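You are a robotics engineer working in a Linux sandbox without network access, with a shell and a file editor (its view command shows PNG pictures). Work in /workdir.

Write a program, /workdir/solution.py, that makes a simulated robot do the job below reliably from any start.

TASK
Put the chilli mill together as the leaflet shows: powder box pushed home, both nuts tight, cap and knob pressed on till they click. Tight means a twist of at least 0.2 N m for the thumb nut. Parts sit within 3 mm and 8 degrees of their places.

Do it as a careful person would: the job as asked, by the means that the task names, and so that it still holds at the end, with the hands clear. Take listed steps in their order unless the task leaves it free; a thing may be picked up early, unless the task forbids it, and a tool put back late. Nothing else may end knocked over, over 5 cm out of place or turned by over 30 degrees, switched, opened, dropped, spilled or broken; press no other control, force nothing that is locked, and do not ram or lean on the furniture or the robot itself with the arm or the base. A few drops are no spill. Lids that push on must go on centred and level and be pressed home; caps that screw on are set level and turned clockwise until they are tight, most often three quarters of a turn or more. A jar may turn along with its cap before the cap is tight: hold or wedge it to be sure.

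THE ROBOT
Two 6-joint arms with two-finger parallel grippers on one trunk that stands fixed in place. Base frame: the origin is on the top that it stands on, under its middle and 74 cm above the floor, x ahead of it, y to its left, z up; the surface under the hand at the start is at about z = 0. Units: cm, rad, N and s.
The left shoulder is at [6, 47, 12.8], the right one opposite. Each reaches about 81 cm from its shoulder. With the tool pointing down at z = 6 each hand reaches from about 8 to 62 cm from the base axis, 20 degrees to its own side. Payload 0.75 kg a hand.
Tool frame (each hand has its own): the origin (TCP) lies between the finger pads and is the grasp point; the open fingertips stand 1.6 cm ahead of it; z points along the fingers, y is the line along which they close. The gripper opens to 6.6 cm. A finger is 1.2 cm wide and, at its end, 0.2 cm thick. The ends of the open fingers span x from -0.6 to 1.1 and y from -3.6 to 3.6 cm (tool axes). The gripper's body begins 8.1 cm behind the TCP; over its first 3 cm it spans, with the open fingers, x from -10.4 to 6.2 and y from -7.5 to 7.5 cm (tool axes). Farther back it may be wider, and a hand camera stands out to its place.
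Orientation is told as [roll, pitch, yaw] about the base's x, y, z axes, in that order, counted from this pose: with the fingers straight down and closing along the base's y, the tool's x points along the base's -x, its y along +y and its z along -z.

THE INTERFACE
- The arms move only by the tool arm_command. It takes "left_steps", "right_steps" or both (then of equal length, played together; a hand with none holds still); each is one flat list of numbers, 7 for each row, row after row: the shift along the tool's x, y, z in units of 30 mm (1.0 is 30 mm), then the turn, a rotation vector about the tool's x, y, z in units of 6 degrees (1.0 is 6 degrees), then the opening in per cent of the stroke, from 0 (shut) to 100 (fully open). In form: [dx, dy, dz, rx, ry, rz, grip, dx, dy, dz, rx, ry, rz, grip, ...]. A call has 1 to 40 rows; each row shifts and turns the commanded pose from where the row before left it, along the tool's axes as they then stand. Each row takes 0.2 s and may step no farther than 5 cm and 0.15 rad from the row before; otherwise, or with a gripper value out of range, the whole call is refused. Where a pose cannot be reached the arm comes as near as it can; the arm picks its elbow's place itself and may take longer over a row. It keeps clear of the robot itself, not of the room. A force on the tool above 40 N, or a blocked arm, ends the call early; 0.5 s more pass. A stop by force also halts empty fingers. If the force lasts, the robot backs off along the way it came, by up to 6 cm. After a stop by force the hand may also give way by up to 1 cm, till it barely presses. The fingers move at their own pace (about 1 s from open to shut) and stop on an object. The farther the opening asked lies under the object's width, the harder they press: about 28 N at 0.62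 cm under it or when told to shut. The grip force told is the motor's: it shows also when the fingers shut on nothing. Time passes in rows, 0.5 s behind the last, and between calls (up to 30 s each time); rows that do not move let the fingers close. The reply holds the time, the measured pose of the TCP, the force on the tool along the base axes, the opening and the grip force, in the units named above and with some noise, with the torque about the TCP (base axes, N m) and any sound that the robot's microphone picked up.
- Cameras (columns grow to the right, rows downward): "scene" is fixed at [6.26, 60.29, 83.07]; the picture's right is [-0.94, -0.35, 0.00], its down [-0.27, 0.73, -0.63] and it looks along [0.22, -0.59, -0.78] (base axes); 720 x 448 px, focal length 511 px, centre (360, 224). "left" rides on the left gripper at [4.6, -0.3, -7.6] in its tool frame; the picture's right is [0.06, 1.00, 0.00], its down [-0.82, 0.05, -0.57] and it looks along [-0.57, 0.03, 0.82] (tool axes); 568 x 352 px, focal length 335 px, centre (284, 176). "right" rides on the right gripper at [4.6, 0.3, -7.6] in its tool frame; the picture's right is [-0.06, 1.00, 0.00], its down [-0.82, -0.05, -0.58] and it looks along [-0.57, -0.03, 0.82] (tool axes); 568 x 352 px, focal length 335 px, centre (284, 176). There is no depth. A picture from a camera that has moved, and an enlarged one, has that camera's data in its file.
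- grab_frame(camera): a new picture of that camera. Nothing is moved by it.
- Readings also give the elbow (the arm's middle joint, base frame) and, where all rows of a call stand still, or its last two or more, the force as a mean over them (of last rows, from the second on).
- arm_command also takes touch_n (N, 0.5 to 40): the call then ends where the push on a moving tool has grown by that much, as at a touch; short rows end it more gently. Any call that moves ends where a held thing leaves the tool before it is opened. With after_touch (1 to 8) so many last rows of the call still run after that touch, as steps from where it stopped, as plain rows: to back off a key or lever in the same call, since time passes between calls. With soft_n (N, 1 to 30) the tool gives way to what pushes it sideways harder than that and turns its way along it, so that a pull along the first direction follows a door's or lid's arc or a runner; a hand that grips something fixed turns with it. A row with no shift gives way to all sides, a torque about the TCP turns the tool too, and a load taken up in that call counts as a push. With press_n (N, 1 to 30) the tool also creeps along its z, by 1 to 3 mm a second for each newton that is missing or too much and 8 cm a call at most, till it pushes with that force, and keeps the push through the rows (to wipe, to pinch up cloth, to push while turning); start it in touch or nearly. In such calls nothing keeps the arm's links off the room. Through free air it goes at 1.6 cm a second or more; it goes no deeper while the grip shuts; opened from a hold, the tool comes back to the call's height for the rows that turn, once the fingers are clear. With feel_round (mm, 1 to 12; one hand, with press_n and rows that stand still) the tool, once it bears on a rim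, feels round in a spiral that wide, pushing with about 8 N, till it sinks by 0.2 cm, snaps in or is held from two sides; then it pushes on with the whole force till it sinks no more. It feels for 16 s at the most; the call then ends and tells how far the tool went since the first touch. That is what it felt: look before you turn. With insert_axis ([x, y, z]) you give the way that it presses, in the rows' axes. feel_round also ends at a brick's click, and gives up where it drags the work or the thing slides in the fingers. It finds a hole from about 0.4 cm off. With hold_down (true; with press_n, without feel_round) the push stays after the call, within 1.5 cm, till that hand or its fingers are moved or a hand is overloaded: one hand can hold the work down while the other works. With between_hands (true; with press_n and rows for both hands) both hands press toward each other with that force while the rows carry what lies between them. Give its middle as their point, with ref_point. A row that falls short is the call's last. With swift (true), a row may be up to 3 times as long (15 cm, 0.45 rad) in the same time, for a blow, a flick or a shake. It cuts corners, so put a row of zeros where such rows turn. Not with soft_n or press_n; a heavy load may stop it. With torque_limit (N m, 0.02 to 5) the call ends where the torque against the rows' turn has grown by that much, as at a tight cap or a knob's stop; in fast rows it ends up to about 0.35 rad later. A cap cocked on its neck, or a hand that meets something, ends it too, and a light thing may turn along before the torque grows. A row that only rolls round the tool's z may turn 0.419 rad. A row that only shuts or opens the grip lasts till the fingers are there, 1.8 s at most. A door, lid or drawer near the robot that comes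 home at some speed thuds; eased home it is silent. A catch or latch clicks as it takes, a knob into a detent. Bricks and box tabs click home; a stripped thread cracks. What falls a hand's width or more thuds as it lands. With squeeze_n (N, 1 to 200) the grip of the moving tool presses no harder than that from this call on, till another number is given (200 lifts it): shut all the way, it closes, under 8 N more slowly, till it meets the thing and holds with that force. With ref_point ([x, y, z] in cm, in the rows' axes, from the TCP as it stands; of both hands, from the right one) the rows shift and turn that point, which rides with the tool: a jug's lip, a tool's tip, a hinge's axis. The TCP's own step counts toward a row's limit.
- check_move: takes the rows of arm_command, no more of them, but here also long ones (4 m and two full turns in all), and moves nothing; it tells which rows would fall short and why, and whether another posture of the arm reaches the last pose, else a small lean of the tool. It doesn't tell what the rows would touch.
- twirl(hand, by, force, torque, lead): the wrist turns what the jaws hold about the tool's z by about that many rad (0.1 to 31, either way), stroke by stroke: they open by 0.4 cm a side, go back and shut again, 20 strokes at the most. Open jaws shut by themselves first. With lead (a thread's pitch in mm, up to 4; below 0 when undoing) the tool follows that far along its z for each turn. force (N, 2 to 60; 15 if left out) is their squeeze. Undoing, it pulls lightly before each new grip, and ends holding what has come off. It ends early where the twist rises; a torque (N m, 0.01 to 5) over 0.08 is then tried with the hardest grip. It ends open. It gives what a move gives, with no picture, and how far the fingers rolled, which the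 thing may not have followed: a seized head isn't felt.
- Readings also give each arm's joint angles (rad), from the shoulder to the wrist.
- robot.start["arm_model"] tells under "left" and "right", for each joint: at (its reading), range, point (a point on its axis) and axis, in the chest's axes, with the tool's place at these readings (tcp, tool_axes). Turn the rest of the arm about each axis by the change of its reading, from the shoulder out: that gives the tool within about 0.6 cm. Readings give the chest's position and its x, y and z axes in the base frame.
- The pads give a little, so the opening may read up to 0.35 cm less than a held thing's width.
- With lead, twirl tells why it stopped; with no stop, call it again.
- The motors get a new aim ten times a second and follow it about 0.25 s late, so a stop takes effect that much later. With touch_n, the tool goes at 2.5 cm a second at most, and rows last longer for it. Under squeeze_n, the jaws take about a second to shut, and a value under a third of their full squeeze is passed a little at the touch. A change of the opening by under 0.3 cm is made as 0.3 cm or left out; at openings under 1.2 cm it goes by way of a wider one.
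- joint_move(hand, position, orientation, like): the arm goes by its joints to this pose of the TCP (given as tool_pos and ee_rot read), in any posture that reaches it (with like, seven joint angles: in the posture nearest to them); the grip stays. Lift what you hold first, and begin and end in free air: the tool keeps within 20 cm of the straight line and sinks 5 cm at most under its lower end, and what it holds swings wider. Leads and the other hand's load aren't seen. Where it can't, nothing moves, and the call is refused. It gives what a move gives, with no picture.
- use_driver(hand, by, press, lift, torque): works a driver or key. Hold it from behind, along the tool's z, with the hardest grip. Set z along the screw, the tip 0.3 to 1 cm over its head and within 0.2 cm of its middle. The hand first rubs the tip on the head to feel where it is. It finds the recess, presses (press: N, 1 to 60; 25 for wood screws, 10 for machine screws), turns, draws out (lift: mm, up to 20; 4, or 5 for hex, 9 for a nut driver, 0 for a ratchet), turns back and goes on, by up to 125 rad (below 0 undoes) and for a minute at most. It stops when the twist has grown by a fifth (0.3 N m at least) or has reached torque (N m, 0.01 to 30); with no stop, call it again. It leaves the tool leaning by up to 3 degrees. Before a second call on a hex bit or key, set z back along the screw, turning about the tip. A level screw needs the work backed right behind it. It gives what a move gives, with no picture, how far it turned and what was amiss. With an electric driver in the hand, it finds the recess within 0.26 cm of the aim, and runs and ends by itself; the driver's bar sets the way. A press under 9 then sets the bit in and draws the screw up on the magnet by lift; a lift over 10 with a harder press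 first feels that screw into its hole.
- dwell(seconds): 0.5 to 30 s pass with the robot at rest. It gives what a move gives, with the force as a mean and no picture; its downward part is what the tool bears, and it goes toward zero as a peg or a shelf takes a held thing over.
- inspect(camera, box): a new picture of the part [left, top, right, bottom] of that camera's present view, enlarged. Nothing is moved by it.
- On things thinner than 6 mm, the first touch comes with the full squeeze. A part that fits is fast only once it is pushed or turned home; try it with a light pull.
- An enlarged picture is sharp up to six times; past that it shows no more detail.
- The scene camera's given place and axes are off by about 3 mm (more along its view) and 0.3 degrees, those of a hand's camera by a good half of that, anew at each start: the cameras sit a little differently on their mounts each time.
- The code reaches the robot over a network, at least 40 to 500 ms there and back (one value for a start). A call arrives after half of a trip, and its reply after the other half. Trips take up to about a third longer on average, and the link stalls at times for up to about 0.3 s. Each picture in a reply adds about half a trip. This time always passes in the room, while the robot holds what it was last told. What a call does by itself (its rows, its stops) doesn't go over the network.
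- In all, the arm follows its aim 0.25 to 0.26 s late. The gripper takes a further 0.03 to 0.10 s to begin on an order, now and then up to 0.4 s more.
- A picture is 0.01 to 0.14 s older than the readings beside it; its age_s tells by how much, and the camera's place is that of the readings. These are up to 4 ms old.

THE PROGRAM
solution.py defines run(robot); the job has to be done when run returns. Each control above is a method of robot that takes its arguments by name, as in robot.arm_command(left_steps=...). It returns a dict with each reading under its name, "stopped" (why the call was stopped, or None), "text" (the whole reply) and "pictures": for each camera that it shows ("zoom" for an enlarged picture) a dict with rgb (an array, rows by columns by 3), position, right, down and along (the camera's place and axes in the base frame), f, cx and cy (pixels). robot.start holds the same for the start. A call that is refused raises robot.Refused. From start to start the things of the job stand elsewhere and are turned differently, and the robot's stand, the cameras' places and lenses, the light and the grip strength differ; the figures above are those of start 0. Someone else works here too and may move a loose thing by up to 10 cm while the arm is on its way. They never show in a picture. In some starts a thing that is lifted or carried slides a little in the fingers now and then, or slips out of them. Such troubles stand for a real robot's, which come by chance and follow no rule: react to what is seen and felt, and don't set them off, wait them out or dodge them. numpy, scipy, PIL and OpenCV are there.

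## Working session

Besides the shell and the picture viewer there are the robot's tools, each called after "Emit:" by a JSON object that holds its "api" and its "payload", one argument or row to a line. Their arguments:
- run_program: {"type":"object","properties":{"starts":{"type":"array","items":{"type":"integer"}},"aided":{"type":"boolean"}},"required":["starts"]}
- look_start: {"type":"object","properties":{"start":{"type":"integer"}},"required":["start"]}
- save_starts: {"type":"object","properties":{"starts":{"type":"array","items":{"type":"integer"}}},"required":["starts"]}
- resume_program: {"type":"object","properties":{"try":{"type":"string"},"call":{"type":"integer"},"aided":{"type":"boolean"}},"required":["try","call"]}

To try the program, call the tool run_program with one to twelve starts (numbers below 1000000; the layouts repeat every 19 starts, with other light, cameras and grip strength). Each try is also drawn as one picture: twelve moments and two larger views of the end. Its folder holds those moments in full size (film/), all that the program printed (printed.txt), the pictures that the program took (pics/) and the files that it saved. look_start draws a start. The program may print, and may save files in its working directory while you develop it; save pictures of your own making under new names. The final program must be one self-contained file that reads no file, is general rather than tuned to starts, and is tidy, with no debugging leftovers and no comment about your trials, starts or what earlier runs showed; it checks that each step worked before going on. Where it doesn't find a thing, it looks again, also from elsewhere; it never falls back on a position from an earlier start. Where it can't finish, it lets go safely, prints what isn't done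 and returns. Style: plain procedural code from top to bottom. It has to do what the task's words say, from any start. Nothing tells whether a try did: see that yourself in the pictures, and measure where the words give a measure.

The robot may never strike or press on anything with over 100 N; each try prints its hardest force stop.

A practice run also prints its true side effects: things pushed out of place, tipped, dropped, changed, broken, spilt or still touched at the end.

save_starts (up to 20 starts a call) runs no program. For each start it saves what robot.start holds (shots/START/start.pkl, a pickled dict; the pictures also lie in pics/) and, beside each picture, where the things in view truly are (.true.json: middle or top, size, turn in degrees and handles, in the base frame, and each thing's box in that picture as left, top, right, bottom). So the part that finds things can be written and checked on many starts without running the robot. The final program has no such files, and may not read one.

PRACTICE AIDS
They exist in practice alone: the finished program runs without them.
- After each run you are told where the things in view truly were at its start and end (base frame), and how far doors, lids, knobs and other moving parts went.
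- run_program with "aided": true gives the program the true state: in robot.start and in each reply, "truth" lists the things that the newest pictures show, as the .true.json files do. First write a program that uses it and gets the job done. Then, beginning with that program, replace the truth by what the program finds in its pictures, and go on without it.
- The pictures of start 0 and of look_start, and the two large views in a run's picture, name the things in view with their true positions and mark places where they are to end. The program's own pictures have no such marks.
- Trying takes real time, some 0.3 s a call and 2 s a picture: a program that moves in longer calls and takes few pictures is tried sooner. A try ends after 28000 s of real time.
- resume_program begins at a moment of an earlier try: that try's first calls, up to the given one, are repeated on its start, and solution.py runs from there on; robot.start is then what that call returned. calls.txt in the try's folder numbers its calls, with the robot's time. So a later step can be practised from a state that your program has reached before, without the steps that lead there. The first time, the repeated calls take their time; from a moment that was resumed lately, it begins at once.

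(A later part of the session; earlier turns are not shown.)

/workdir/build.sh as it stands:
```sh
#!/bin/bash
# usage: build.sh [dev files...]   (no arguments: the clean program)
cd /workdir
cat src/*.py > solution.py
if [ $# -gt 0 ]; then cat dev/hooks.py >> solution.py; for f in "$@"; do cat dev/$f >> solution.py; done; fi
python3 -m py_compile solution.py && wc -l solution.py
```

```bash
cd /workdir && cat src/80_steps.py src/90_run.py dev/hooks.py dev/last.sh
```

```text
# ---------------------------------------------------------------- the steps of the leaflet

# For each part that goes on from above: the height over its seat at which it is first measured, the fits that it
# passes on its way down (height, width of the search, turn of the search), and the height at which it is let go.
WAYS_DOWN = {
    "spindle": (4.2, [(1.6, 0.25, 0)], -0.1),
    "ring": (3.5, [(0.8, 0.25, 0)], 0.1),
    "hopper": (4.5, [(1.3, 0.25, 0)], -0.05),
    "bar": (6.7, [(5.75, 0.25, 0), (4.35, 0.15, 0), (2.75, 0.15, 0), (1.85, 0.06, 0.06)], -0.05),
    "nut": (2.8, [(1.15, 0.25, 0)], 0.35),
    "spacer": (6.0, [(5.05, 0.25, 0), (3.65, 0.15, 0), (2.05, 0.15, 0)], 0.0),
    "crank": (4.0, [(3.0, 0.25, 0), (1.6, 0.06, 0.2)], 0.0),
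    "cap": (2.5, [(1.45, 0.25, 0)], 0.45),
    "knob": (4.0, [(2.0, 0.25, 0)], 0.55),
}
ROLL_END = 2.7                              # how far the last joint turns either way in a stroke
NUT_GAP = 3.6                               # at this opening the rolling fingers clear both the nut and the spindle


def insist(worked, otherwise):
    if not worked:
        raise Trouble(otherwise)


def go_down(hand, name, seat):
    """Measure the held part over its seat and lower it through its fits; tells whether it went through them all."""
    near, fits, rest = WAYS_DOWN[kind_of(name)]
    if abs(height_over(hand, seat) - near) > 0.6:
        slide(hand, above(hand, seat, near), 1.5)
    insist(gauge(hand) or gauge(hand), "the %s is not seen in the hand" % name)
    sink(hand, seat, fits[0][0] + 0.7, 0.5)
    insist(gauge(hand) or gauge(hand), "the %s is not seen in the hand" % name)
    if not all(enter(hand, seat, mouth, wide, swing) for mouth, wide, swing in fits):
        return False
    lower(hand, seat, rest)
    return True


def lift_off(hand, height):
    """Draw the held part straight up till its foot is that high over the table."""
    relax(hand)
    slide(hand, within_reach(hand, shifted(tool(hand), max(height - held_pose(hand)[2, 3], 0.3) * UP)), 0.8)


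def put_on(hand, name, seat):
    """Carry the held part to the mill and lower it into its place."""
    bring(hand, name, seat)
    for _ in range(3):
        if go_down(hand, name, seat):
            return
        lift_off(hand, seat[2, 3] + WAYS_DOWN[kind_of(name)][0])
    raise Trouble("the %s does not go into its place" % name)


def leave(hand, name):
    let_go(hand, PARTS[kind_of(name)]["width"] + (0.8 if name == "ring" else 1.3), -6.5 * tool(hand)[:3, 2])


def box_at(hand, depth, height):
    """The tool's pose that holds the box, nose down a little, with its far end that deep in the mill."""
    return tool_for(hand, mill_place() @ frame((0, FACE_Y + depth, 1.6 + height), turn([-0.02, 0, 0])) @ frame((0, -5.8, 0)))


def start_box(hand):
    """Feed the held box into its opening; tells whether its far end went in."""
    slide(hand, box_at(hand, -2.6, 0.4), 1.0)
    insist(gauge(hand), "the box is not seen in the hand")
    end, inward = carry(state["arms"][hand]["held"]["pose"], (0, 5.8, 0)), mill_place()[:3, 1]
    creep(hand, box_at(hand, -0.7, 0.1), end, inward, gaps=(1.1, 0.5, 0.0), within=0.1)
    follow(hand, [box_at(hand, -0.3, -0.1)], allow=FINE)
    gauge(hand)
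    creep(hand, box_at(hand, 0.6, -0.08), end, inward, gaps=(0.4, 0.0), within=0.3)
    return gauge(hand) and carry(inverse(mill_place()) @ held_pose(hand), (0, 5.8, 0))[1] > FACE_Y + 0.3


def push_box(hand):
    """Push the box home with a fingertip on either side of its knob."""
    def pushing(depth):
        return mill_place() @ hand_pose((0, FACE_Y - 0.6 + depth, 3.9), np.pi / 2, 0.6) @ frame((0.3, 0, -1.5))

    travel(hand, pushing(-6.5), 12, opening=3.4)
    slide(hand, pushing(-0.6), 1.0)
    for depth in (-0.3, 0.0, 0.3, 0.6):
        follow(hand, [pushing(depth)], allow=FINE)
    slide(hand, along(tool(hand), -5))


def fit_box(hand, name):
    seat = take(hand, name)
    travel(hand, box_at(hand, -4.5, 1.0), 10)
    insist(any(start_box(hand) for _ in range(3)), "the box does not go into the mill")
    slide(hand, box_at(hand, 5.4, -0.02), 1.0)
    leave(hand, name)
    push_box(hand)
    state["fitted"][name] = seat
    insist(seated(hand, name, seat), "the box is not home")


def fit_loose(hand, name):
    """A part that only has to be laid in its place."""
    seat = take(hand, name)
    put_on(hand, name, seat)
    leave(hand, name)
    insist(seated(hand, name, seat), "the %s is not in its place" % name)


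def tighten(hand):
    """Turn the nut on in small steps with the hardest grip; tells whether the twist came well over 0.2 N m."""
    twists = [0.0]
    while len(twists) < 11 and twists[-1] < 0.36:
        twists.append(roll(hand, 0.04, 0, squeeze_n=200)[hand + "_moment"][2])
    return np.sort(twists)[-2:].mean() > 0.29


def centre_on(hand, nut):
    """Set the open hand's axis on the nut, by sight; tells where the nut is, or None."""
    nut = seen_at(look(hand), "nut", nut, 0.4, 0.25)
    if nut is not None:
        creep(hand, hand_pose(nut[:3, 3] + 2.3 * UP, facing(tool(hand))), gaps=(0.0,), within=0.12, give=0.025, beyond=0.2)
    return nut


def screw_down(hand, seat):
    """Run the nut down its stud in long strokes of the wrist, and tighten it; tells whether it came tight."""
    arm = state["arms"][hand]
    nut, arm["held"], stiff = frame(held_pose(hand)[:3, 3]), None, False
    relax(hand)
    set_fingers(hand, NUT_GAP)
    nut = centre_on(hand, nut)
    for stroke in range(14 if nut is not None else 0):
        roll(hand, (0 if stiff else -ROLL_END) - arm["joints"][5], NUT_GAP)
        nut = centre_on(hand, nut)
        if nut is None or stiff and tighten(hand):
            return nut is not None
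        reply = roll(hand, ROLL_END - arm["joints"][5], 0, squeeze_n=14, torque_limit=0.12)
        stiff = "torque" in str(reply["stopped"]) or reply[hand + "_moment"][2] > 0.14 or stroke > 8
    return False


def fit_nut(hand, name):
    seat = take(hand, name)
    put_on(hand, name, seat)
    tight = screw_down(hand, seat)
    leave(hand, name)
    insist(tight and seated(hand, name, seat), "the %s is not tight" % name)


def point_crank(hand):
    """Turn the crank by its hub till it points to the mill's back; tells whether it does."""
    fitted = state["fitted"]
    for turns_left in range(4, -1, -1):
        found = measure(both_views(hand), "crank", mill_place() @ fitted["crank"], spread(0.08, (0.035, 0.035, 0.12)))
        fitted["crank"] = inverse(mill_place()) @ found["pose"]
        miss = wrap(yaw_of(SEATS["crank"]) - yaw_of(fitted["crank"]))
        if abs(miss) < 0.06 or not turns_left:
            return abs(miss) < 0.11 and found["share"] > 0.35
        hub = mill_place() @ hand_pose(SEATS["crank"][:3, 3] + 2.2 * UP, yaw_of(fitted["crank"]) + np.pi)
        travel(hand, within_reach(hand, shifted(hub, 4.5 * UP)), 0, opening=4.0)
        if creep(hand, hub, gaps=(2.8, 1.5, 0.6, 0.0), within=0.1) < 0.4:
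            roll(hand, -miss, 0, squeeze_n=14)
            fitted.update({name: frame(yaw=miss) @ fitted[name] for name in ("crank", "knob") if name in fitted})
        let_go(hand, 3.6, 5 * UP)


def fit_crank(hand, name):
    fit_loose(hand, name)
    insist(point_crank(hand), "the crank does not point to the mill's back")


def press(hand, touch):
    """Set the shut fingertips down at this pose and press ever harder, till something clicks or the arm's limit is met."""
    clicks = state["clicks"]
    set_fingers(hand, 0)
    creep(hand, touch, (0, 0, FINGERTIP), gaps=(0.9, 0.4, 0.0))
    for _ in range(28):
        if state["clicks"] > clicks or state["reading"]["stopped"]:
            break
        nudge(hand, [frame((*touch[:2, 3], tool(hand)[2, 3] - 0.3), touch[:3, :3])], (0, 0, FINGERTIP), rest=1)
    relax(hand)
    slide(hand, within_reach(hand, shifted(touch, 2.2 * UP)), 1.0)


def fit_pressed(hand, name):
    """A part that has to be pressed on till it clicks."""
    seat = take(hand, name)
    clicks = state["clicks"]
    put_on(hand, name, seat)
    relax(hand)
    touch = hand_pose(tool(hand)[:3, 3], facing(tool(hand)))
    touch[2, 3] = seat[2, 3] + 0.25 + SHAPES[name][0]["profile"][:, 1].max() + FINGERTIP
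    let_go(hand, PARTS[name]["width"] + 1.3, (touch[2, 3] + 2.2 - tool(hand)[2, 3]) * UP)
    for _ in range(3):
        if state["clicks"] == clicks:
            press(hand, touch)
    set_fingers(hand, STROKE)
    insist(seated(hand, name, seat) and state["clicks"] > clicks, "the %s has not clicked home" % name)


# ---------------------------------------------------------------- the whole job

# The parts in the leaflet's order, each with its step and the point of the mill that the other hand watches meanwhile.
STEPS = [
    ("box", fit_box, (0, -6, 6)),
    ("spindle", fit_loose, (0, 0, 11)),
    ("ring", fit_loose, (0, 0, 11)),
    ("hopper", fit_loose, (0, 0, 11)),
    ("bar", fit_loose, (0, 0, 15)),
    ("first nut", fit_nut, (0, 0, 15)),
    ("second nut", fit_nut, (0, 0, 15)),
    ("spacer", fit_loose, (0, 0, 15)),
    ("crank", fit_crank, (0, 0, 17)),
    ("cap", fit_pressed, (0, 0, 17)),
    ("knob", fit_pressed, (0, 0, 17)),
]


def put_back(hand):
    """Lay what the hand holds back where it was taken from."""
    held = state["arms"][hand]["held"]
    if held and holds(hand, held["width"]):
        if np.linalg.norm(held_pose(hand)[:2, 3] - mill_place()[:2, 3]) < 9:
            lift_off(hand, SEATS[held["name"]][2, 3] + PARTS[kind_of(held["name"])].get("over", 0))
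        travel(hand, tool_for(hand, shifted(held["from"], 2.5 * UP)), tool(hand)[2, 3], step=2.5)
        creep(hand, tool_for(hand, held["from"]), foot(hand), gaps=(1.8, 1.0, 0.4, 0.0))
    if held:
        leave(hand, held["name"])


def do_step(name, step, point):
    hand = PARTS[kind_of(name)]["hand"]
    for tries_left in (2, 1, 0):
        try:
            if state.get("watcher") != (other(hand), point):
                watch_mill(other(hand), point)
            return step(hand, name)
        except Trouble:
            put_back(hand)
            if not tries_left or name in state["fitted"]:
                raise


def run(robot):
    set_up(robot)
    to_do = list(STEPS)
    try:
        survey()
        place_mill()
        while to_do:
            do_step(*to_do[0])
            to_do.pop(0)
        insist(point_crank("right"), "the crank does not point to the mill's back")
        print("The mill is put together.")
    except (Trouble, robot.Refused) as trouble:
        print("Stopped: %s. Not done: %s." % (trouble, ", ".join(step[0] for step in to_do) or "the crank's direction"))
    for hand in HANDS:
        make_room(hand)

# ================= development hooks =================
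import pickle, time, traceback, os
np.set_printoptions(precision=2,suppress=True,linewidth=200)
LOG=open('log.txt','a'); _t0=time.time(); _n=[0]
def note(*a):
    print('%4d %5.0f'%(_n[0],state['reading']['clock'] if state else 0),*a,file=LOG,flush=True)
def show(T):
    if T is None: return 'None'
    if T[2,2]<0: return '<%.2f %.2f %.2f y%.1f t%.1f>'%(*T[:3,3],np.degrees(np.arctan2(-T[0,1],T[1,1])),np.degrees(tilt_of(T)))
    return '(%.2f %.2f %.2f y%.1f t%.1f)'%(*T[:3,3],np.degrees(yaw_of(T)),np.degrees(tilt_of(T)))
def overlay(view,items,gap=4):
    im=np.ascontiguousarray(view['rgb'][...,::-1]).copy()
    cs,_=cv2.findContours(view['covered'],cv2.RETR_LIST,cv2.CHAIN_APPROX_SIMPLE);cv2.drawContours(im,cs,-1,(255,100,0),1)
    for i,(sh,T,oth) in enumerate(items):
        e=visible_edges(view,sh,T,oth,gap=gap)
        for a in e['pixels']: im[int(a[1]),int(a[0])]=[(0,255,0),(255,255,0),(255,0,255),(0,255,255)][i%4]
    return im
TRUTH={};NUTS=[]
NAMES={'mill':'chilli mill','box':'powder box','spindle':'burr spindle','ring':'ring burr','hopper':'brass hopper','bar':'red bridge bar','nut':'thumb nut','spacer':'white spacer','crank':'black crank','cap':'domed cap','knob':'wooden crank knob','stand':'burr spindle'}
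class Spy:
    def __init__(s,r): s.r=r; s.start=r.start; s.Refused=r.Refused; s.keep(r.start)
    def keep(s,o):
        n=[t for t in o.get('truth',[]) if t['name']=='thumb nut']
        if n: NUTS[:]=n
        for t in o.get('truth',[]): TRUTH[t['name']]=dict(t,n=_n[0])
    def __getattr__(s,k):
        def f(**a):
            _n[0]+=1
            o=getattr(s.r,k)(**a); s.keep(o)
            ex=[l[:400].replace('the commanded pose','cp').replace('the force on the tool','force') for l in o['text'].split('\n') if l and not l.startswith(('clock','left_','right_','chest','taken','left joints','right joints','stops so far')) and 'times; it has' not in l]
            if (o['stopped'] or ex) and 'torque grew' not in str(ex): note('   !',k,{x:(np.round(y,2).tolist() if not isinstance(y,str) else y) for x,y in a.items() if 'steps' not in x},ex or o['stopped'])
            return o
        return f
def truth(n):
    n=kind_of(n);t=TRUTH.get(NAMES.get(n,n))
    if n=='nut': return [(t['centre'],t['yaw'],t['tilt']) for t in NUTS]
    return t and (t['centre'],t['yaw'],t['tilt'],t['foot_top_z'],'@%d'%t['n'])
def rel(n):
    m=TRUTH.get('chilli mill');n=kind_of(n)
    ts=NUTS if n=='nut' else [TRUTH.get(NAMES[n])]
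    if not m or not ts or not ts[0]: return ''
    M=inverse(frame(m['centre'][:2]+[0],yaw=np.radians(m['yaw'])))
    return 'REL '+' '.join('%s y%d t%d z%s'%(carry(M,t['centre'])[:2],wrap(t['yaw']-m['yaw'],360),t['tilt'],t['foot_top_z']) for t in ts)
_fit=fit;_hv=hand_view;LAST=[]
def flush(keep=0):
    while len(LAST)>keep:
        v=LAST.pop(0);cv2.imwrite('o%04d.jpg'%v['n'],overlay(dict(v,camera=np.eye(4)),v['items'][-4:]),[1,92])
def hand_view(h,p):
    flush(2);v=_hv(h,p);v['n']=_n[0];v['items']=[];LAST.append(v)
    pickle.dump(({k:v[k] for k in ('camera','tool','hand','white','covered')},{k:p[k] for k in ('rgb','f','cx','cy')},dict(TRUTH),state['arms'][h]['held'],dict(state['fitted']),mill_place(),state['arms'][h]['width']),open('v%04d.pkl'%_n[0],'wb'))
    return v
def fit(views,shape,guess,doubt,others=lambda v:()):
    f=_fit(views,shape,guess,doubt,others);f['moved']=twist_between(guess,f['pose'])
    for v in views:
        C=inverse(v['camera']);v['last']=f
        v['items']=[i for i in v['items'] if i[0][0] is not shape[0]]+[(shape,C@f['pose'],[(s,C@T) for s,T in others(v)])]
    return f
_sm=sight_mill
def sight_mill(view,learning=True):
    p=_sm(view,learning);f=view.get('last')
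    if learning or view.get('sur',9)>2: note('  mill',view['hand'][0],'%.2f %d s%.1f'%(f['share'],f['count'],view.get('sur',0)),f['moved'][:3],show(p),TRUTH and truth('mill')[:2] if 'chilli mill' in TRUTH else '')
    return p
def save(tag):
    keep={k:v for k,v in state.items() if k not in('robot','reading')}
    pickle.dump((keep,_n[0],TRUTH),open('state_%s.pkl'%tag,'wb'));note('SAVED',tag)
def restore(robot,path):
    keep,n,T=pickle.load(open(path,'rb'));state.clear();state.update(keep,robot=robot);state.setdefault('clicks',0);_n[0]=n;TRUTH.update(T);take_reading(robot.start)

def inm(T): return show(inverse(mill_place())@T) if T is not None else None
_an=anchor
def anchor(view):
    c=view['camera'].copy();r=_an(view);f=view['last'];view['an']='%.2f/%d'%(f['share'],f['count']);return r
_me=measure;MEAS=[]
def measure(views,name,guess,doubt):
    f=_me(views,name,guess,doubt);MEAS.append('%.2f/%d %s'%(f['share'],f['count'],inm(f['pose'])));MEAS[:]=MEAS[-2:];f['views']=views;VIEWS[:]=views
    if not GAUGING[0]: note('  meas',name,inm(guess),'->',MEAS[-1],rel(name),' '.join(v['hand'][0]+v.get('an','') for v in views))
    return f
_ga=gauge;GAUGING=[0];VIEWS=[]
def gauge(h):
    b=inm(held_pose(h));n=state['arms'][h]['held']['name'];GAUGING[0]=1
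    r=_ga(h);GAUGING[0]=0;note('  gauge',n,b,'->',*MEAS,rel(n),' '.join(v['hand'][0]+v.get('an','') for v in VIEWS));return r
def st(tag,h):
    note(tag,inm(held_pose(h)) if state['arms'][h]['held'] else inm(tool(h)),state['reading'].get(h+'_mean force',state['reading'][h+'_force']),state['arms'][h]['width'])
_fm=fit_mill
def fit_mill(view,slack=0.):
    f=_fm(view,slack);view['sur']=f['surprise'];return f
_pl=play;TRACE=[0]
def play(h,path,*a,**k):
    q0=state['arms'][h]['joints'];r=_pl(h,path,*a,**k)
    if TRACE[0] and len(path):
        A=state['arms'][h];M=mill_place()[:3,:3];t=twist_between(forward(h,path[-1]+joint_offsets(h))[0],tool(h))
        note('      .',inm(held_pose(h) if A['held'] else tool(h)),'e',t[:3]@M,'A' if np.all(k.get('allow',1)==1) else 'f','dq',((path[-1]-q0)*1000).round().astype(int)[1:5],'miss',((A['joints']-path[-1])*1000).round().astype(int)[1:5],'lag',(A['lag']*1000).round().astype(int)[1:3],r[h+'_force'][2])
    return r
_bg=best_grip
def best_grip(h,name,P,pts,failed):
    g,s,c=_bg(h,name,P,pts,failed)
    if failed!=(): note('  grip',name,show(P),truth(name),show(P@g),'cost %.1f crowd %.1f'%(c,crowding(P@g,PARTS[kind_of(name)]['width']+1.6,pts)))
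    return g,s,c
_sa=seen_at
def seen_at(v,k,g,a,b,tilt=None):
    P=_sa(v,k,g,a,b,tilt);note('    seen',k,show(v['last']['pose']),'%.2f'%rating(v,k,v['last']),'' if P is not None else 'NOT THERE');return P
_gr=grasp
def grasp(h,name,P,g,w):
    r=_gr(h,name,P,g,w);note('  grasp',name,w,r,state['arms'][h]['width']);return r
_en=enter
def enter(h,seat,mouth,*a,**k):
    n=_n[0];r=_en(h,seat,mouth,*a,**k);st('  enter %.2f %s in %d calls'%(mouth,r,_n[0]-n),h);return r
_lo=lower
def lower(h,*a):
    _lo(h,*a);st('  lowered',h)
_ro=roll
def roll(h,a,o,**k):
    r=_ro(h,a,o,**k)
    if o==0: ROLLS.append('%.2f:%.2f%s'%(a,r[h+'_moment'][2],'S' if r['stopped'] else '')+('/%d'%r[h+'_finger_force'] if ROLLS and ROLLS[-1][:4]!='0.04' else '')+(' z%.1f'%tool(h)[2,3] if a>.1 else ''))
    return r
ROLLS=[];_sd=screw_down
def screw_down(h,seat):
    ROLLS.clear();r=_sd(h,seat);note('  screw',r,' '.join(ROLLS));return r
_ds=do_step
def do_step(name,*a):
    try: _ds(name,*a)
    finally: note('==',name,rel(name)[:60] if 'nut' not in name else rel(name))
    save(name.replace(' ','_'))
_pb=put_back
def put_back(h):
    note('TROUBLE',traceback.format_exc().strip().split('\n')[-1]);_pb(h)
_run=run
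def run(robot):
    try: _run(Spy(robot))
    except Exception: note(traceback.format_exc());print('CRASH')
    flush()
#!/bin/bash
# last.sh [n runs] : print the logs
cd /workdir; for d in $(ls -d runs/* | tail -${1:-1}); do echo $d; sed 's,err \[[^]]*\] \[[^]]*\],,' $d/log.txt | cut -c1-${2:-220}; done
```

```bash
cd /workdir && ./build.sh none.py && df -h . | tail -1 && du -sh runs
```

```text
1987 solution.py
/dev/vda        252G  2.9G   79G   4% /
1.4G	runs
```

Emit:
{"api": "run_program", "payload": {
  "starts": [0,1,2,3,4,6,8,9,13,14,15,18],
  "aided": true
}}

```text
start 0: the program ran to its end; ended at 844 s after 604 calls; force stops 0; side effects: none; picture: runs/049_start0/film.png
truly, at the start (base frame, cm): chilli mill middle [30.4, 2.6, 7.9], turned 81.0 degrees; powder box middle [30.0, 23.4, 2.4], turned -91.0 degrees; burr spindle middle [44.1, 20.7, 7.5], turned -91.0 degrees; ring burr middle [29.3, 35.4, 1.5], turned -91.0 degrees; brass hopper middle [41.8, 33.7, 2.8], turned -91.0 degrees; red bridge bar middle [45.1, -20.5, 1.6], turned -89.0 degrees; white spacer middle [29.3, -28.8, 1.4], turned -89.0 degrees; black crank middle [39.5, -37.9, 2.1], turned 162.0 degrees; thumb nut middle [29.0, -15.8, 1.1], turned -89.0 degrees; thumb nut middle [29.1, -22.3, 1.1], turned -89.0 degrees; domed cap middle [29.4, -34.8, 1.4], turned -89.0 degrees; wooden crank knob middle [38.9, -33.6, 2.2], turned -89.0 degrees; crank tray middle [36.7, -25.7, 0.7], turned -89.0 degrees; burr tray middle [36.2, 30.8, 1.2], turned -91.0 degrees; leaflet middle [62.7, 1.3, 13.3], turned -90.0 degrees
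truly, at the end (base frame, cm): chilli mill middle [20.7, -6.5, 7.9], turned -118.0 degrees; powder box middle [18.9, -5.4, 3.5], turned -118.0 degrees; burr spindle middle [20.7, -6.5, 12.8], turned -25.0 degrees; ring burr middle [20.7, -6.5, 8.8], turned 174.0 degrees; brass hopper middle [20.7, -6.5, 10.9], turned -160.0 degrees; red bridge bar middle [20.8, -6.5, 14.2], turned 62.0 degrees; white spacer middle [31.4, -29.5, 1.4], turned -93.0 degrees; black crank middle [40.9, -39.4, 2.1], turned 159.0 degrees; thumb nut middle [32.6, -15.7, 1.1], turned -90.0 degrees; thumb nut middle [23.3, -1.5, 15.2], turned -82.0 degrees; domed cap middle [31.1, -35.5, 1.4], turned -93.0 degrees; wooden crank knob middle [40.5, -35.0, 2.2], turned -93.0 degrees; burr tray middle [36.2, 30.8, 1.2], turned -91.0 degrees; crank tray middle [39.0, -26.9, 0.7], turned -93.0 degrees; top lunch tin middle [20.5, -68.5, 2.3], turned -90.0 degrees
Stopped: the first nut does not go into its place. Not done: first nut, second nut, spacer, crank, cap, knob.

start 1: the program ran to its end; ended at 31 s after 20 calls; force stops 0; side effects: none; picture: runs/049_start1/film.png
truly, at the start (base frame, cm): chilli mill middle [29.8, 2.1, 7.9], turned -174.0 degrees; powder box middle [24.7, 25.1, 2.4], turned -89.0 degrees; burr spindle middle [38.9, 22.7, 7.5], turned -89.0 degrees; ring burr middle [23.7, 37.1, 1.5], turned -89.0 degrees; brass hopper middle [36.2, 35.7, 2.8], turned -89.0 degrees; red bridge bar middle [40.3, -21.9, 1.6], turned -89.0 degrees; white spacer middle [24.4, -30.1, 1.4], turned -89.0 degrees; black crank middle [32.7, -20.9, 2.6], turned -89.0 degrees; thumb nut middle [24.2, -17.1, 1.1], turned -89.0 degrees; thumb nut middle [24.3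, -23.6, 1.1], turned -89.0 degrees; domed cap middle [24.4, -36.1, 1.4], turned -89.0 degrees; wooden crank knob middle [33.9, -35.0, 2.2], turned -89.0 degrees; crank tray middle [31.8, -27.0, 0.7], turned -89.0 degrees; leaflet middle [58.2, 1.4, 13.3], turned -92.0 degrees; burr tray middle [30.8, 32.7, 1.2], turned -89.0 degrees
truly, at the end (base frame, cm): chilli mill middle [29.8, 2.1, 7.9], turned -174.0 degrees; powder box middle [24.7, 25.1, 2.4], turned -89.0 degrees; burr spindle middle [38.9, 22.7, 7.5], turned -89.0 degrees; ring burr middle [23.7, 37.1, 1.5], turned -89.0 degrees; brass hopper middle [36.2, 35.7, 2.8], turned -89.0 degrees; red bridge bar middle [40.3, -21.9, 1.6], turned -89.0 degrees; white spacer middle [24.4, -30.1, 1.4], turned -89.0 degrees; black crank middle [32.7, -20.9, 2.6], turned -89.0 degrees; thumb nut middle [24.2, -17.1, 1.1], turned -89.0 degrees; thumb nut middle [24.3, -23.6, 1.1], turned -89.0 degrees; domed cap middle [24.4, -36.1, 1.4], turned -89.0 degrees; wooden crank knob middle [33.9, -35.0, 2.2], turned -89.0 degrees; burr tray middle [30.8, 32.7, 1.2], turned -89.0 degrees; crank tray middle [31.8, -27.0, 0.7], turned -89.0 degrees
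Stopped: the mill's front was not told from its back. Not done: box, spindle, ring, hopper, bar, first nut, second nut, spacer, crank, cap, knob.

start 2: the program ran to its end; ended at 30 s after 20 calls; force stops 0; side effects: none; picture: runs/049_start2/film.png
truly, at the start (base frame, cm): chilli mill middle [36.9, -2.2, 7.9], turned 131.0 degrees; powder box middle [30.0, 20.3, 2.4], turned -87.0 degrees; burr spindle middle [44.1, 18.4, 7.5], turned -87.0 degrees; ring burr middle [28.5, 32.3, 1.5], turned -87.0 degrees; brass hopper middle [41.1, 31.3, 2.8], turned -87.0 degrees; red bridge bar middle [45.0, -28.0, 1.6], turned -89.0 degrees; white spacer middle [29.1, -36.2, 1.4], turned -89.0 degrees; black crank middle [51.7, -30.4, 2.4], turned -52.0 degrees; thumb nut middle [28.9, -23.2, 1.1], turned -89.0 degrees; thumb nut middle [29.0, -29.7, 1.1], turned -89.0 degrees; domed cap middle [29.2, -42.2, 1.4], turned -89.0 degrees; wooden crank knob middle [38.7, -41.1, 2.2], turned -89.0 degrees; crank tray middle [36.6, -33.1, 0.7], turned -89.0 degrees; leaflet middle [63.2, -1.3, 13.3], turned -91.0 degrees; burr tray middle [35.7, 28.1, 1.2], turned -87.0 degrees
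truly, at the end (base frame, cm): chilli mill middle [36.9, -2.2, 7.9], turned 131.0 degrees; powder box middle [30.0, 20.3, 2.4], turned -87.0 degrees; burr spindle middle [44.1, 18.4, 7.5], turned -87.0 degrees; ring burr middle [28.5, 32.3, 1.5], turned -87.0 degrees; brass hopper middle [41.1, 31.3, 2.8], turned -87.0 degrees; red bridge bar middle [45.0, -28.0, 1.6], turned -89.0 degrees; white spacer middle [29.1, -36.2, 1.4], turned -89.0 degrees; black crank middle [51.7, -30.4, 2.4], turned -52.0 degrees; thumb nut middle [28.9, -23.2, 1.1], turned -89.0 degrees; thumb nut middle [29.0, -29.7, 1.1], turned -89.0 degrees; domed cap middle [29.2, -42.2, 1.4], turned -89.0 degrees; wooden crank knob middle [38.7, -41.1, 2.2], turned -89.0 degrees; burr tray middle [35.7, 28.1, 1.2], turned -87.0 degrees; crank tray middle [36.6, -33.1, 0.7], turned -89.0 degrees
Stopped: the mill's front was not told from its back. Not done: box, spindle, ring, hopper, bar, first nut, second nut, spacer, crank, cap, knob.

start 3: the program ran to its end; ended at 32 s after 20 calls; force stops 0; side effects: none; picture: runs/049_start3/film.png
truly, at the start (base frame, cm): chilli mill middle [31.1, 2.4, 7.9], turned -57.0 degrees; powder box middle [26.1, 24.9, 2.4], turned -90.0 degrees; burr spindle middle [40.2, 22.3, 7.5], turned -90.0 degrees; ring burr middle [25.2, 36.9, 1.5], turned -90.0 degrees; brass hopper middle [37.7, 35.3, 2.8], turned -90.0 degrees; red bridge bar middle [40.0, -21.0, 1.6], turned -90.0 degrees; white spacer middle [24.0, -29.0, 1.4], turned -90.0 degrees; black crank middle [32.9, -25.5, 2.1], turned 30.0 degrees; thumb nut middle [24.0, -16.0, 1.1], turned -90.0 degrees; thumb nut middle [24.0, -22.5, 1.1], turned -90.0 degrees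; domed cap middle [24.0, -35.0, 1.4], turned -90.0 degrees; wooden crank knob middle [33.5, -34.0, 2.2], turned -90.0 degrees; crank tray middle [31.5, -26.0, 0.7], turned -90.0 degrees; leaflet middle [57.5, 3.5, 13.3], turned -90.0 degrees; burr tray middle [32.2, 32.4, 1.2], turned -90.0 degrees
truly, at the end (base frame, cm): chilli mill middle [31.1, 2.4, 7.9], turned -57.0 degrees; powder box middle [26.1, 24.9, 2.4], turned -90.0 degrees; burr spindle middle [40.2, 22.3, 7.5], turned -90.0 degrees; ring burr middle [25.2, 36.9, 1.5], turned -90.0 degrees; brass hopper middle [37.7, 35.3, 2.8], turned -90.0 degrees; red bridge bar middle [40.0, -21.0, 1.6], turned -90.0 degrees; white spacer middle [24.0, -29.0, 1.4], turned -90.0 degrees; black crank middle [32.9, -25.5, 2.1], turned 30.0 degrees; thumb nut middle [24.0, -16.0, 1.1], turned -90.0 degrees; thumb nut middle [24.0, -22.5, 1.1], turned -90.0 degrees; domed cap middle [24.0, -35.0, 1.4], turned -90.0 degrees; wooden crank knob middle [33.5, -34.0, 2.2], turned -90.0 degrees; burr tray middle [32.2, 32.4, 1.2], turned -90.0 degrees; crank tray middle [31.5, -26.0, 0.7], turned -90.0 degrees
Stopped: the mill's front was not told from its back. Not done: box, spindle, ring, hopper, bar, first nut, second nut, spacer, crank, cap, knob.

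start 4: the program ran to its end; ended at 1082 s after 763 calls; force stops 0; side effects: none; picture: runs/049_start4/film.png
truly, at the start (base frame, cm): chilli mill middle [36.8, -1.7, 7.9], turned -114.0 degrees; powder box middle [29.6, 19.5, 2.4], turned -88.0 degrees; burr spindle middle [43.8, 17.5, 7.5], turned -88.0 degrees; ring burr middle [28.4, 31.5, 1.5], turned -88.0 degrees; brass hopper middle [40.9, 30.4, 2.8], turned -88.0 degrees; red bridge bar middle [45.4, -24.7, 1.6], turned -92.0 degrees; white spacer middle [29.1, -32.2, 1.4], turned -92.0 degrees; black crank middle [46.7, -37.6, 2.3], turned -165.0 degrees; thumb nut middle [29.3, -25.7, 1.1], turned -92.0 degrees; domed cap middle [28.9, -38.2, 1.4], turned -92.0 degrees; wooden crank knob middle [38.4, -37.5, 2.2], turned -92.0 degrees; crank tray middle [36.7, -29.4, 0.7], turned -92.0 degrees; burr tray middle [35.5, 27.2, 1.2], turned -88.0 degrees; leaflet middle [62.6, -3.0, 13.3], turned -90.0 degrees
truly, at the end (base frame, cm): chilli mill middle [18.6, -2.9, 7.9], turned 162.0 degrees; powder box middle [19.3, -0.9, 3.5], turned 162.0 degrees; burr spindle middle [18.7, -2.8, 12.8], turned 161.0 degrees; ring burr middle [18.6, -2.8, 8.8], turned 94.0 degrees; brass hopper middle [18.6, -2.8, 10.9], turned 126.0 degrees; red bridge bar middle [18.7, -2.8, 14.1], turned -18.0 degrees; white spacer middle [18.7, -2.8, 15.5], turned 27.0 degrees; black crank middle [17.5, -6.1, 17.7], turned -109.0 degrees; thumb nut middle [13.3, -1.2, 15.2], turned 3.0 degrees; thumb nut middle [24.0, -4.6, 15.2], turned -138.0 degrees; domed cap middle [18.7, -2.8, 19.1], turned 49.0 degrees; wooden crank knob middle [16.4, -9.6, 18.7], turned 54.0 degrees; crank tray middle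 [36.7, -29.4, 0.7], turned -92.0 degrees; burr tray middle [35.5, 27.2, 1.2], turned -88.0 degrees
The mill is put together.

start 6: the program ran to its end; ended at 378 s after 315 calls; force stops 1, the hardest at 48 N; side effects: none; picture: runs/049_start6/film.png
truly, at the start (base frame, cm): chilli mill middle [29.6, 10.3, 7.9], turned -1.0 degrees; powder box middle [30.2, 29.8, 2.4], turned -89.0 degrees; burr spindle middle [44.4, 27.5, 7.5], turned -89.0 degrees; ring burr middle [29.2, 41.8, 1.5], turned -89.0 degrees; brass hopper middle [41.7, 40.4, 2.8], turned -89.0 degrees; red bridge bar middle [45.3, -14.5, 1.6], turned -89.0 degrees; black crank middle [36.4, -17.1, 2.5], turned 142.0 degrees; thumb nut middle [29.2, -9.8, 1.1], turned -89.0 degrees; thumb nut middle [29.4, -16.3, 1.1], turned -89.0 degrees; domed cap middle [29.6, -28.8, 1.4], turned -89.0 degrees; wooden crank knob middle [39.1, -27.6, 2.2], turned -89.0 degrees; crank tray middle [36.9, -19.7, 0.7], turned -89.0 degrees; burr tray middle [36.2, 37.4, 1.2], turned -89.0 degrees; leaflet middle [63.8, 5.3, 13.3], turned -91.0 degrees
truly, at the end (base frame, cm): chilli mill middle [17.0, -10.3, 7.9], turned 176.0 degrees; powder box middle [28.1, 33.0, 2.4], turned -94.0 degrees; burr spindle middle [44.4, 27.5, 7.5], turned -89.0 degrees; ring burr middle [29.2, 41.7, 1.5], turned -89.0 degrees; brass hopper middle [41.7, 40.4, 2.8], turned -89.0 degrees; red bridge bar middle [46.9, -19.2, 1.6], turned -68.0 degrees; white spacer middle [35.1, -32.7, 1.4], turned -69.0 degrees; black crank middle [39.6, -25.3, 2.4], turned 166.0 degrees; thumb nut middle [30.3, -20.6, 1.1], turned -68.0 degrees; thumb nut middle [32.7, -26.6, 1.1], turned -68.0 degrees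; domed cap middle [37.3, -38.2, 1.4], turned -68.0 degrees; wooden crank knob middle [45.7, -33.8, 2.2], turned -68.0 degrees; burr tray middle [36.2, 37.3, 1.2], turned -89.0 degrees; crank tray middle [41.0, -27.1, 0.7], turned -68.0 degrees; top lunch tin middle [20.5, -63.5, 2.3], turned -90.0 degrees; rice tin middle [6.5, -63.5, 2.3], turned -90.0 degrees
Stopped: the box does not go into the mill. Not done: box, spindle, ring, hopper, bar, first nut, second nut, spacer, crank, cap, knob.

start 8: the program ran to its end; ended at 322 s after 278 calls; force stops 1, the hardest at 49 N; side effects: none; picture: runs/049_start8/film.png
truly, at the start (base frame, cm): chilli mill middle [30.7, 3.5, 7.9], turned -98.0 degrees; powder box middle [26.1, 24.3, 2.4], turned -90.0 degrees; burr spindle middle [40.2, 21.8, 7.5], turned -90.0 degrees; ring burr middle [25.3, 36.3, 1.5], turned -90.0 degrees; brass hopper middle [37.8, 34.8, 2.8], turned -90.0 degrees; red bridge bar middle [40.5, -20.5, 1.6], turned -90.0 degrees; white spacer middle [24.5, -28.5, 1.4], turned -90.0 degrees; black crank middle [34.2, -41.9, 2.6], turned -121.0 degrees; thumb nut middle [24.5, -15.5, 1.1], turned -90.0 degrees; thumb nut middle [24.5, -22.1, 1.1], turned -90.0 degrees; domed cap middle [24.5, -34.5, 1.4], turned -90.0 degrees; wooden crank knob middle [34.0, -33.5, 2.2], turned -90.0 degrees; leaflet middle [57.7, 2.6, 13.3], turned -90.0 degrees; crank tray middle [32.0, -25.5, 0.7], turned -90.0 degrees; burr tray middle [32.3, 31.8, 1.2], turned -90.0 degrees
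truly, at the end (base frame, cm): chilli mill middle [16.6, -6.1, 7.9], turned 160.0 degrees; powder box middle [17.3, -4.1, 3.5], turned 160.0 degrees; burr spindle middle [40.3, 21.8, 7.5], turned -90.0 degrees; ring burr middle [25.3, 36.3, 1.5], turned -90.0 degrees; brass hopper middle [37.8, 34.8, 2.8], turned -90.0 degrees; red bridge bar middle [39.5, -23.0, 1.6], turned -83.0 degrees; white spacer middle [24.6, -33.0, 1.4], turned -83.0 degrees; black crank middle [35.7, -45.8, 2.3], turned -135.0 degrees; thumb nut middle [23.1, -20.1, 1.1], turned -83.0 degrees; thumb nut middle [23.9, -26.5, 1.1], turned -83.0 degrees; domed cap middle [25.4, -38.9, 1.4], turned -83.0 degrees; wooden crank knob middle [34.7, -36.8, 2.2], turned -83.0 degrees; crank tray middle [31.7, -29.1, 0.7], turned -83.0 degrees; burr tray middle [32.3, 31.8, 1.2], turned -90.0 degrees; top lunch tin middle [15.5, -68.5, 2.3], turned -90.0 degrees
Stopped: the spindle lies out of reach. Not done: spindle, ring, hopper, bar, first nut, second nut, spacer, crank, cap, knob.

start 9: the program ran to its end; ended at 41 s after 20 calls; force stops 0; side effects: none; picture: runs/049_start9/film.png
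truly, at the start (base frame, cm): chilli mill middle [31.2, 2.5, 7.9], turned -7.0 degrees; powder box middle [24.6, 23.7, 2.4], turned -91.0 degrees; burr spindle middle [38.6, 20.9, 7.5], turned -91.0 degrees; ring burr middle [23.9, 35.7, 1.5], turned -91.0 degrees; brass hopper middle [36.3, 34.0, 2.8], turned -91.0 degrees; red bridge bar middle [40.0, -23.2, 1.6], turned -92.0 degrees; white spacer middle [23.7, -30.6, 1.4], turned -92.0 degrees; black crank middle [40.8, -36.9, 1.8], turned 97.0 degrees; thumb nut middle [24.3, -17.6, 1.1], turned -92.0 degrees; thumb nut middle [24.0, -24.1, 1.1], turned -92.0 degrees; wooden crank knob middle [33.0, -36.0, 2.2], turned -92.0 degrees; crank tray middle [31.3, -27.9, 0.7], turned -92.0 degrees; leaflet middle [57.7, 1.6, 13.3], turned -91.0 degrees; burr tray middle [30.8, 31.1, 1.2], turned -91.0 degrees
truly, at the end (base frame, cm): chilli mill middle [31.2, 2.5, 7.9], turned -7.0 degrees; powder box middle [24.6, 23.7, 2.4], turned -91.0 degrees; burr spindle middle [38.6, 20.9, 7.5], turned -91.0 degrees; ring burr middle [23.9, 35.7, 1.5], turned -91.0 degrees; brass hopper middle [36.3, 34.0, 2.8], turned -91.0 degrees; red bridge bar middle [40.0, -23.2, 1.6], turned -92.0 degrees; white spacer middle [23.7, -30.6, 1.4], turned -92.0 degrees; black crank middle [40.8, -36.9, 1.8], turned 97.0 degrees; thumb nut middle [24.3, -17.6, 1.1], turned -92.0 degrees; thumb nut middle [24.0, -24.1, 1.1], turned -92.0 degrees; domed cap middle [23.5, -36.6, 1.4], turned -92.0 degrees; wooden crank knob middle [33.0, -36.0, 2.2], turned -92.0 degrees; crank tray middle [31.3, -27.9, 0.7], turned -92.0 degrees; burr tray middle [30.8, 31.1, 1.2], turned -91.0 degrees
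Stopped: the mill's front was not told from its back. Not done: box, spindle, ring, hopper, bar, first nut, second nut, spacer, crank, cap, knob.

start 13: the program ran to its end; ended at 965 s after 795 calls; force stops 0; side effects: none; picture: runs/049_start13/film.png
truly, at the start (base frame, cm): chilli mill middle [37.4, 8.2, 7.9], turned 79.0 degrees; powder box middle [25.0, 27.8, 2.4], turned -93.0 degrees; burr spindle middle [39.0, 24.6, 7.5], turned -93.0 degrees; ring burr middle [24.8, 39.8, 1.5], turned -93.0 degrees; brass hopper middle [37.2, 37.7, 2.8], turned -93.0 degrees; red bridge bar middle [39.7, -14.6, 1.6], turned -87.0 degrees; white spacer middle [24.1, -23.4, 1.4], turned -87.0 degrees; black crank middle [31.2, -18.4, 2.4], turned 72.0 degrees; thumb nut middle [23.4, -10.4, 1.1], turned -87.0 degrees; thumb nut middle [23.8, -16.9, 1.1], turned -87.0 degrees; domed cap middle [24.4, -29.4, 1.4], turned -87.0 degrees; wooden crank knob middle [33.8, -27.9, 2.2], turned -87.0 degrees; crank tray middle [31.4, -20.1, 0.7], turned -87.0 degrees; burr tray middle [31.5, 35.0, 1.2], turned -93.0 degrees; leaflet middle [57.8, 7.6, 13.3], turned -90.0 degrees
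truly, at the end (base frame, cm): chilli mill middle [18.6, 1.8, 7.9], turned 177.0 degrees; powder box middle [18.7, 4.0, 3.5], turned 176.0 degrees; burr spindle middle [18.6, 1.8, 12.8], turned 175.0 degrees; ring burr middle [18.6, 1.9, 8.8], turned 111.0 degrees; brass hopper middle [18.7, 1.9, 10.9], turned 136.0 degrees; red bridge bar middle [18.6, 1.8, 14.1], turned 176.0 degrees; white spacer middle [18.6, 1.8, 15.5], turned -132.0 degrees; black crank middle [18.3, -1.7, 17.7], turned -94.0 degrees; thumb nut middle [13.0, 2.1, 15.2], turned -115.0 degrees; thumb nut middle [24.2, 1.5, 15.2], turned -165.0 degrees; domed cap middle [18.6, 1.7, 19.1], turned -134.0 degrees; wooden crank knob middle [18.0, -5.3, 18.6], turned -109.0 degrees; burr tray middle [31.5, 35.0, 1.2], turned -93.0 degrees; crank tray middle [31.5, -20.3, 0.7], turned -87.0 degrees
Stopped: the knob was not found. Not done: knob.

start 14: the program ran to its end; ended at 328 s after 212 calls; force stops 0; side effects: none; picture: runs/049_start14/film.png
truly, at the start (base frame, cm): chilli mill middle [37.4, 4.2, 7.9], turned -102.0 degrees; powder box middle [25.3, 25.3, 2.4], turned -92.0 degrees; burr spindle middle [39.3, 22.4, 7.5], turned -92.0 degrees; ring burr middle [24.8, 37.3, 1.5], turned -92.0 degrees; brass hopper middle [37.3, 35.4, 2.8], turned -92.0 degrees; red bridge bar middle [40.0, -21.0, 1.6], turned -90.0 degrees; white spacer middle [24.0, -29.0, 1.4], turned -90.0 degrees; black crank middle [35.0, -43.3, 2.4], turned -110.0 degrees; thumb nut middle [24.0, -16.0, 1.1], turned -90.0 degrees; thumb nut middle [24.0, -22.5, 1.1], turned -90.0 degrees; domed cap middle [24.0, -35.0, 1.4], turned -90.0 degrees; wooden crank knob middle [33.5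, -34.0, 2.2], turned -90.0 degrees; crank tray middle [31.5, -26.0, 0.7], turned -90.0 degrees; leaflet middle [57.6, 3.2, 13.3], turned -90.0 degrees; burr tray middle [31.7, 32.6, 1.2], turned -92.0 degrees
truly, at the end (base frame, cm): chilli mill middle [19.4, -1.1, 7.9], turned 164.0 degrees; powder box middle [20.0, 0.9, 3.5], turned 164.0 degrees; burr spindle middle [19.4, -1.1, 12.8], turned -106.0 degrees; ring burr middle [19.3, -1.2, 9.1], turned -87.0 degrees; brass hopper middle [37.3, 35.4, 2.8], turned -92.0 degrees; red bridge bar middle [40.0, -21.0, 1.6], turned -90.0 degrees; white spacer middle [24.0, -29.0, 1.4], turned -90.0 degrees; black crank middle [35.0, -43.3, 2.4], turned -110.0 degrees; thumb nut middle [24.0, -16.0, 1.1], turned -90.0 degrees; thumb nut middle [24.0, -22.5, 1.1], turned -90.0 degrees; domed cap middle [24.0, -35.0, 1.4], turned -90.0 degrees; wooden crank knob middle [33.5, -34.0, 2.2], turned -90.0 degrees; crank tray middle [31.5, -26.0, 0.7], turned -90.0 degrees; burr tray middle [31.7, 32.6, 1.2], turned -92.0 degrees; top lunch tin middle [15.5, -68.5, 2.3], turned -90.0 degrees
Stopped: the ring was not found. Not done: ring, hopper, bar, first nut, second nut, spacer, crank, cap, knob.

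start 15: the program ran to its end; ended at 32 s after 20 calls; force stops 0; side effects: none; picture: runs/049_start15/film.png
truly, at the start (base frame, cm): chilli mill middle [38.7, -2.6, 7.9], turned 141.0 degrees; powder box middle [30.1, 20.6, 2.4], turned -91.0 degrees; burr spindle middle [44.1, 17.9, 7.5], turned -91.0 degrees; ring burr middle [29.3, 32.6, 1.5], turned -91.0 degrees; brass hopper middle [41.8, 31.0, 2.8], turned -91.0 degrees; red bridge bar middle [45.0, -26.0, 1.6], turned -90.0 degrees; white spacer middle [29.0, -34.0, 1.4], turned -90.0 degrees; black crank middle [30.9, -44.8, 1.8], turned 1.0 degrees; thumb nut middle [29.0, -21.0, 1.1], turned -90.0 degrees; thumb nut middle [29.0, -27.5, 1.1], turned -90.0 degrees; domed cap middle [29.0, -40.0, 1.4], turned -90.0 degrees; wooden crank knob middle [38.5, -39.0, 2.2], turned -90.0 degrees; crank tray middle [36.5, -31.0, 0.7], turned -90.0 degrees; burr tray middle [36.2, 28.0, 1.2], turned -91.0 degrees; leaflet middle [62.4, -4.0, 13.3], turned -89.0 degrees
truly, at the end (base frame, cm): chilli mill middle [38.7, -2.6, 7.9], turned 141.0 degrees; powder box middle [30.1, 20.6, 2.4], turned -91.0 degrees; burr spindle middle [44.1, 17.9, 7.5], turned -91.0 degrees; ring burr middle [29.3, 32.6, 1.5], turned -91.0 degrees; brass hopper middle [41.8, 31.0, 2.8], turned -91.0 degrees; red bridge bar middle [45.0, -26.0, 1.6], turned -90.0 degrees; white spacer middle [29.0, -34.0, 1.4], turned -90.0 degrees; black crank middle [30.9, -44.8, 1.8], turned 1.0 degrees; thumb nut middle [29.0, -21.0, 1.1], turned -90.0 degrees; thumb nut middle [29.0, -27.5, 1.1], turned -90.0 degrees; domed cap middle [29.0, -40.0, 1.4], turned -90.0 degrees; wooden crank knob middle [38.5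, -39.0, 2.2], turned -90.0 degrees; crank tray middle [36.5, -31.0, 0.7], turned -90.0 degrees; burr tray middle [36.2, 28.0, 1.2], turned -91.0 degrees
Stopped: the mill's front was not told from its back. Not done: box, spindle, ring, hopper, bar, first nut, second nut, spacer, crank, cap, knob.

start 18: the program ran to its end; ended at 36 s after 20 calls; force stops 0; side effects: none; picture: runs/049_start18/film.png
truly, at the start (base frame, cm): chilli mill middle [25.5, 2.0, 7.9], turned 158.0 degrees; powder box middle [25.9, 23.3, 2.4], turned -88.0 degrees; burr spindle middle [40.0, 21.2, 7.5], turned -88.0 degrees; ring burr middle [24.6, 35.3, 1.5], turned -88.0 degrees; brass hopper middle [37.2, 34.1, 2.8], turned -88.0 degrees; red bridge bar middle [39.9, -22.4, 1.6], turned -89.0 degrees; white spacer middle [24.1, -30.8, 1.4], turned -89.0 degrees; black crank middle [40.0, -43.2, 2.8], turned -136.0 degrees; thumb nut middle [23.8, -17.8, 1.1], turned -89.0 degrees; thumb nut middle [24.0, -24.3, 1.1], turned -89.0 degrees; domed cap middle [24.3, -36.8, 1.4], turned -89.0 degrees; wooden crank knob middle [33.7, -35.6, 2.2], turned -89.0 degrees; leaflet middle [58.5, 0.1, 13.3], turned -89.0 degrees; crank tray middle [31.6, -27.6, 0.7], turned -89.0 degrees; burr tray middle [31.8, 31.0, 1.2], turned -88.0 degrees
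truly, at the end (base frame, cm): chilli mill middle [25.5, 2.0, 7.9], turned 158.0 degrees; powder box middle [25.9, 23.3, 2.4], turned -88.0 degrees; burr spindle middle [40.0, 21.2, 7.5], turned -88.0 degrees; ring burr middle [24.6, 35.3, 1.5], turned -88.0 degrees; brass hopper middle [37.2, 34.1, 2.8], turned -88.0 degrees; red bridge bar middle [39.9, -22.4, 1.6], turned -89.0 degrees; white spacer middle [24.1, -30.8, 1.4], turned -89.0 degrees; black crank middle [40.0, -43.2, 2.8], turned -136.0 degrees; thumb nut middle [23.8, -17.8, 1.1], turned -89.0 degrees; thumb nut middle [24.0, -24.3, 1.1], turned -89.0 degrees; domed cap middle [24.3, -36.8, 1.4], turned -89.0 degrees; wooden crank knob middle [33.7, -35.6, 2.2], turned -89.0 degrees; crank tray middle [31.6, -27.6, 0.7], turned -89.0 degrees; burr tray middle [31.8, 31.0, 1.2], turned -88.0 degrees
Stopped: the mill's front was not told from its back. Not done: box, spindle, ring, hopper, bar, first nut, second nut, spacer, crank, cap, knob.
```

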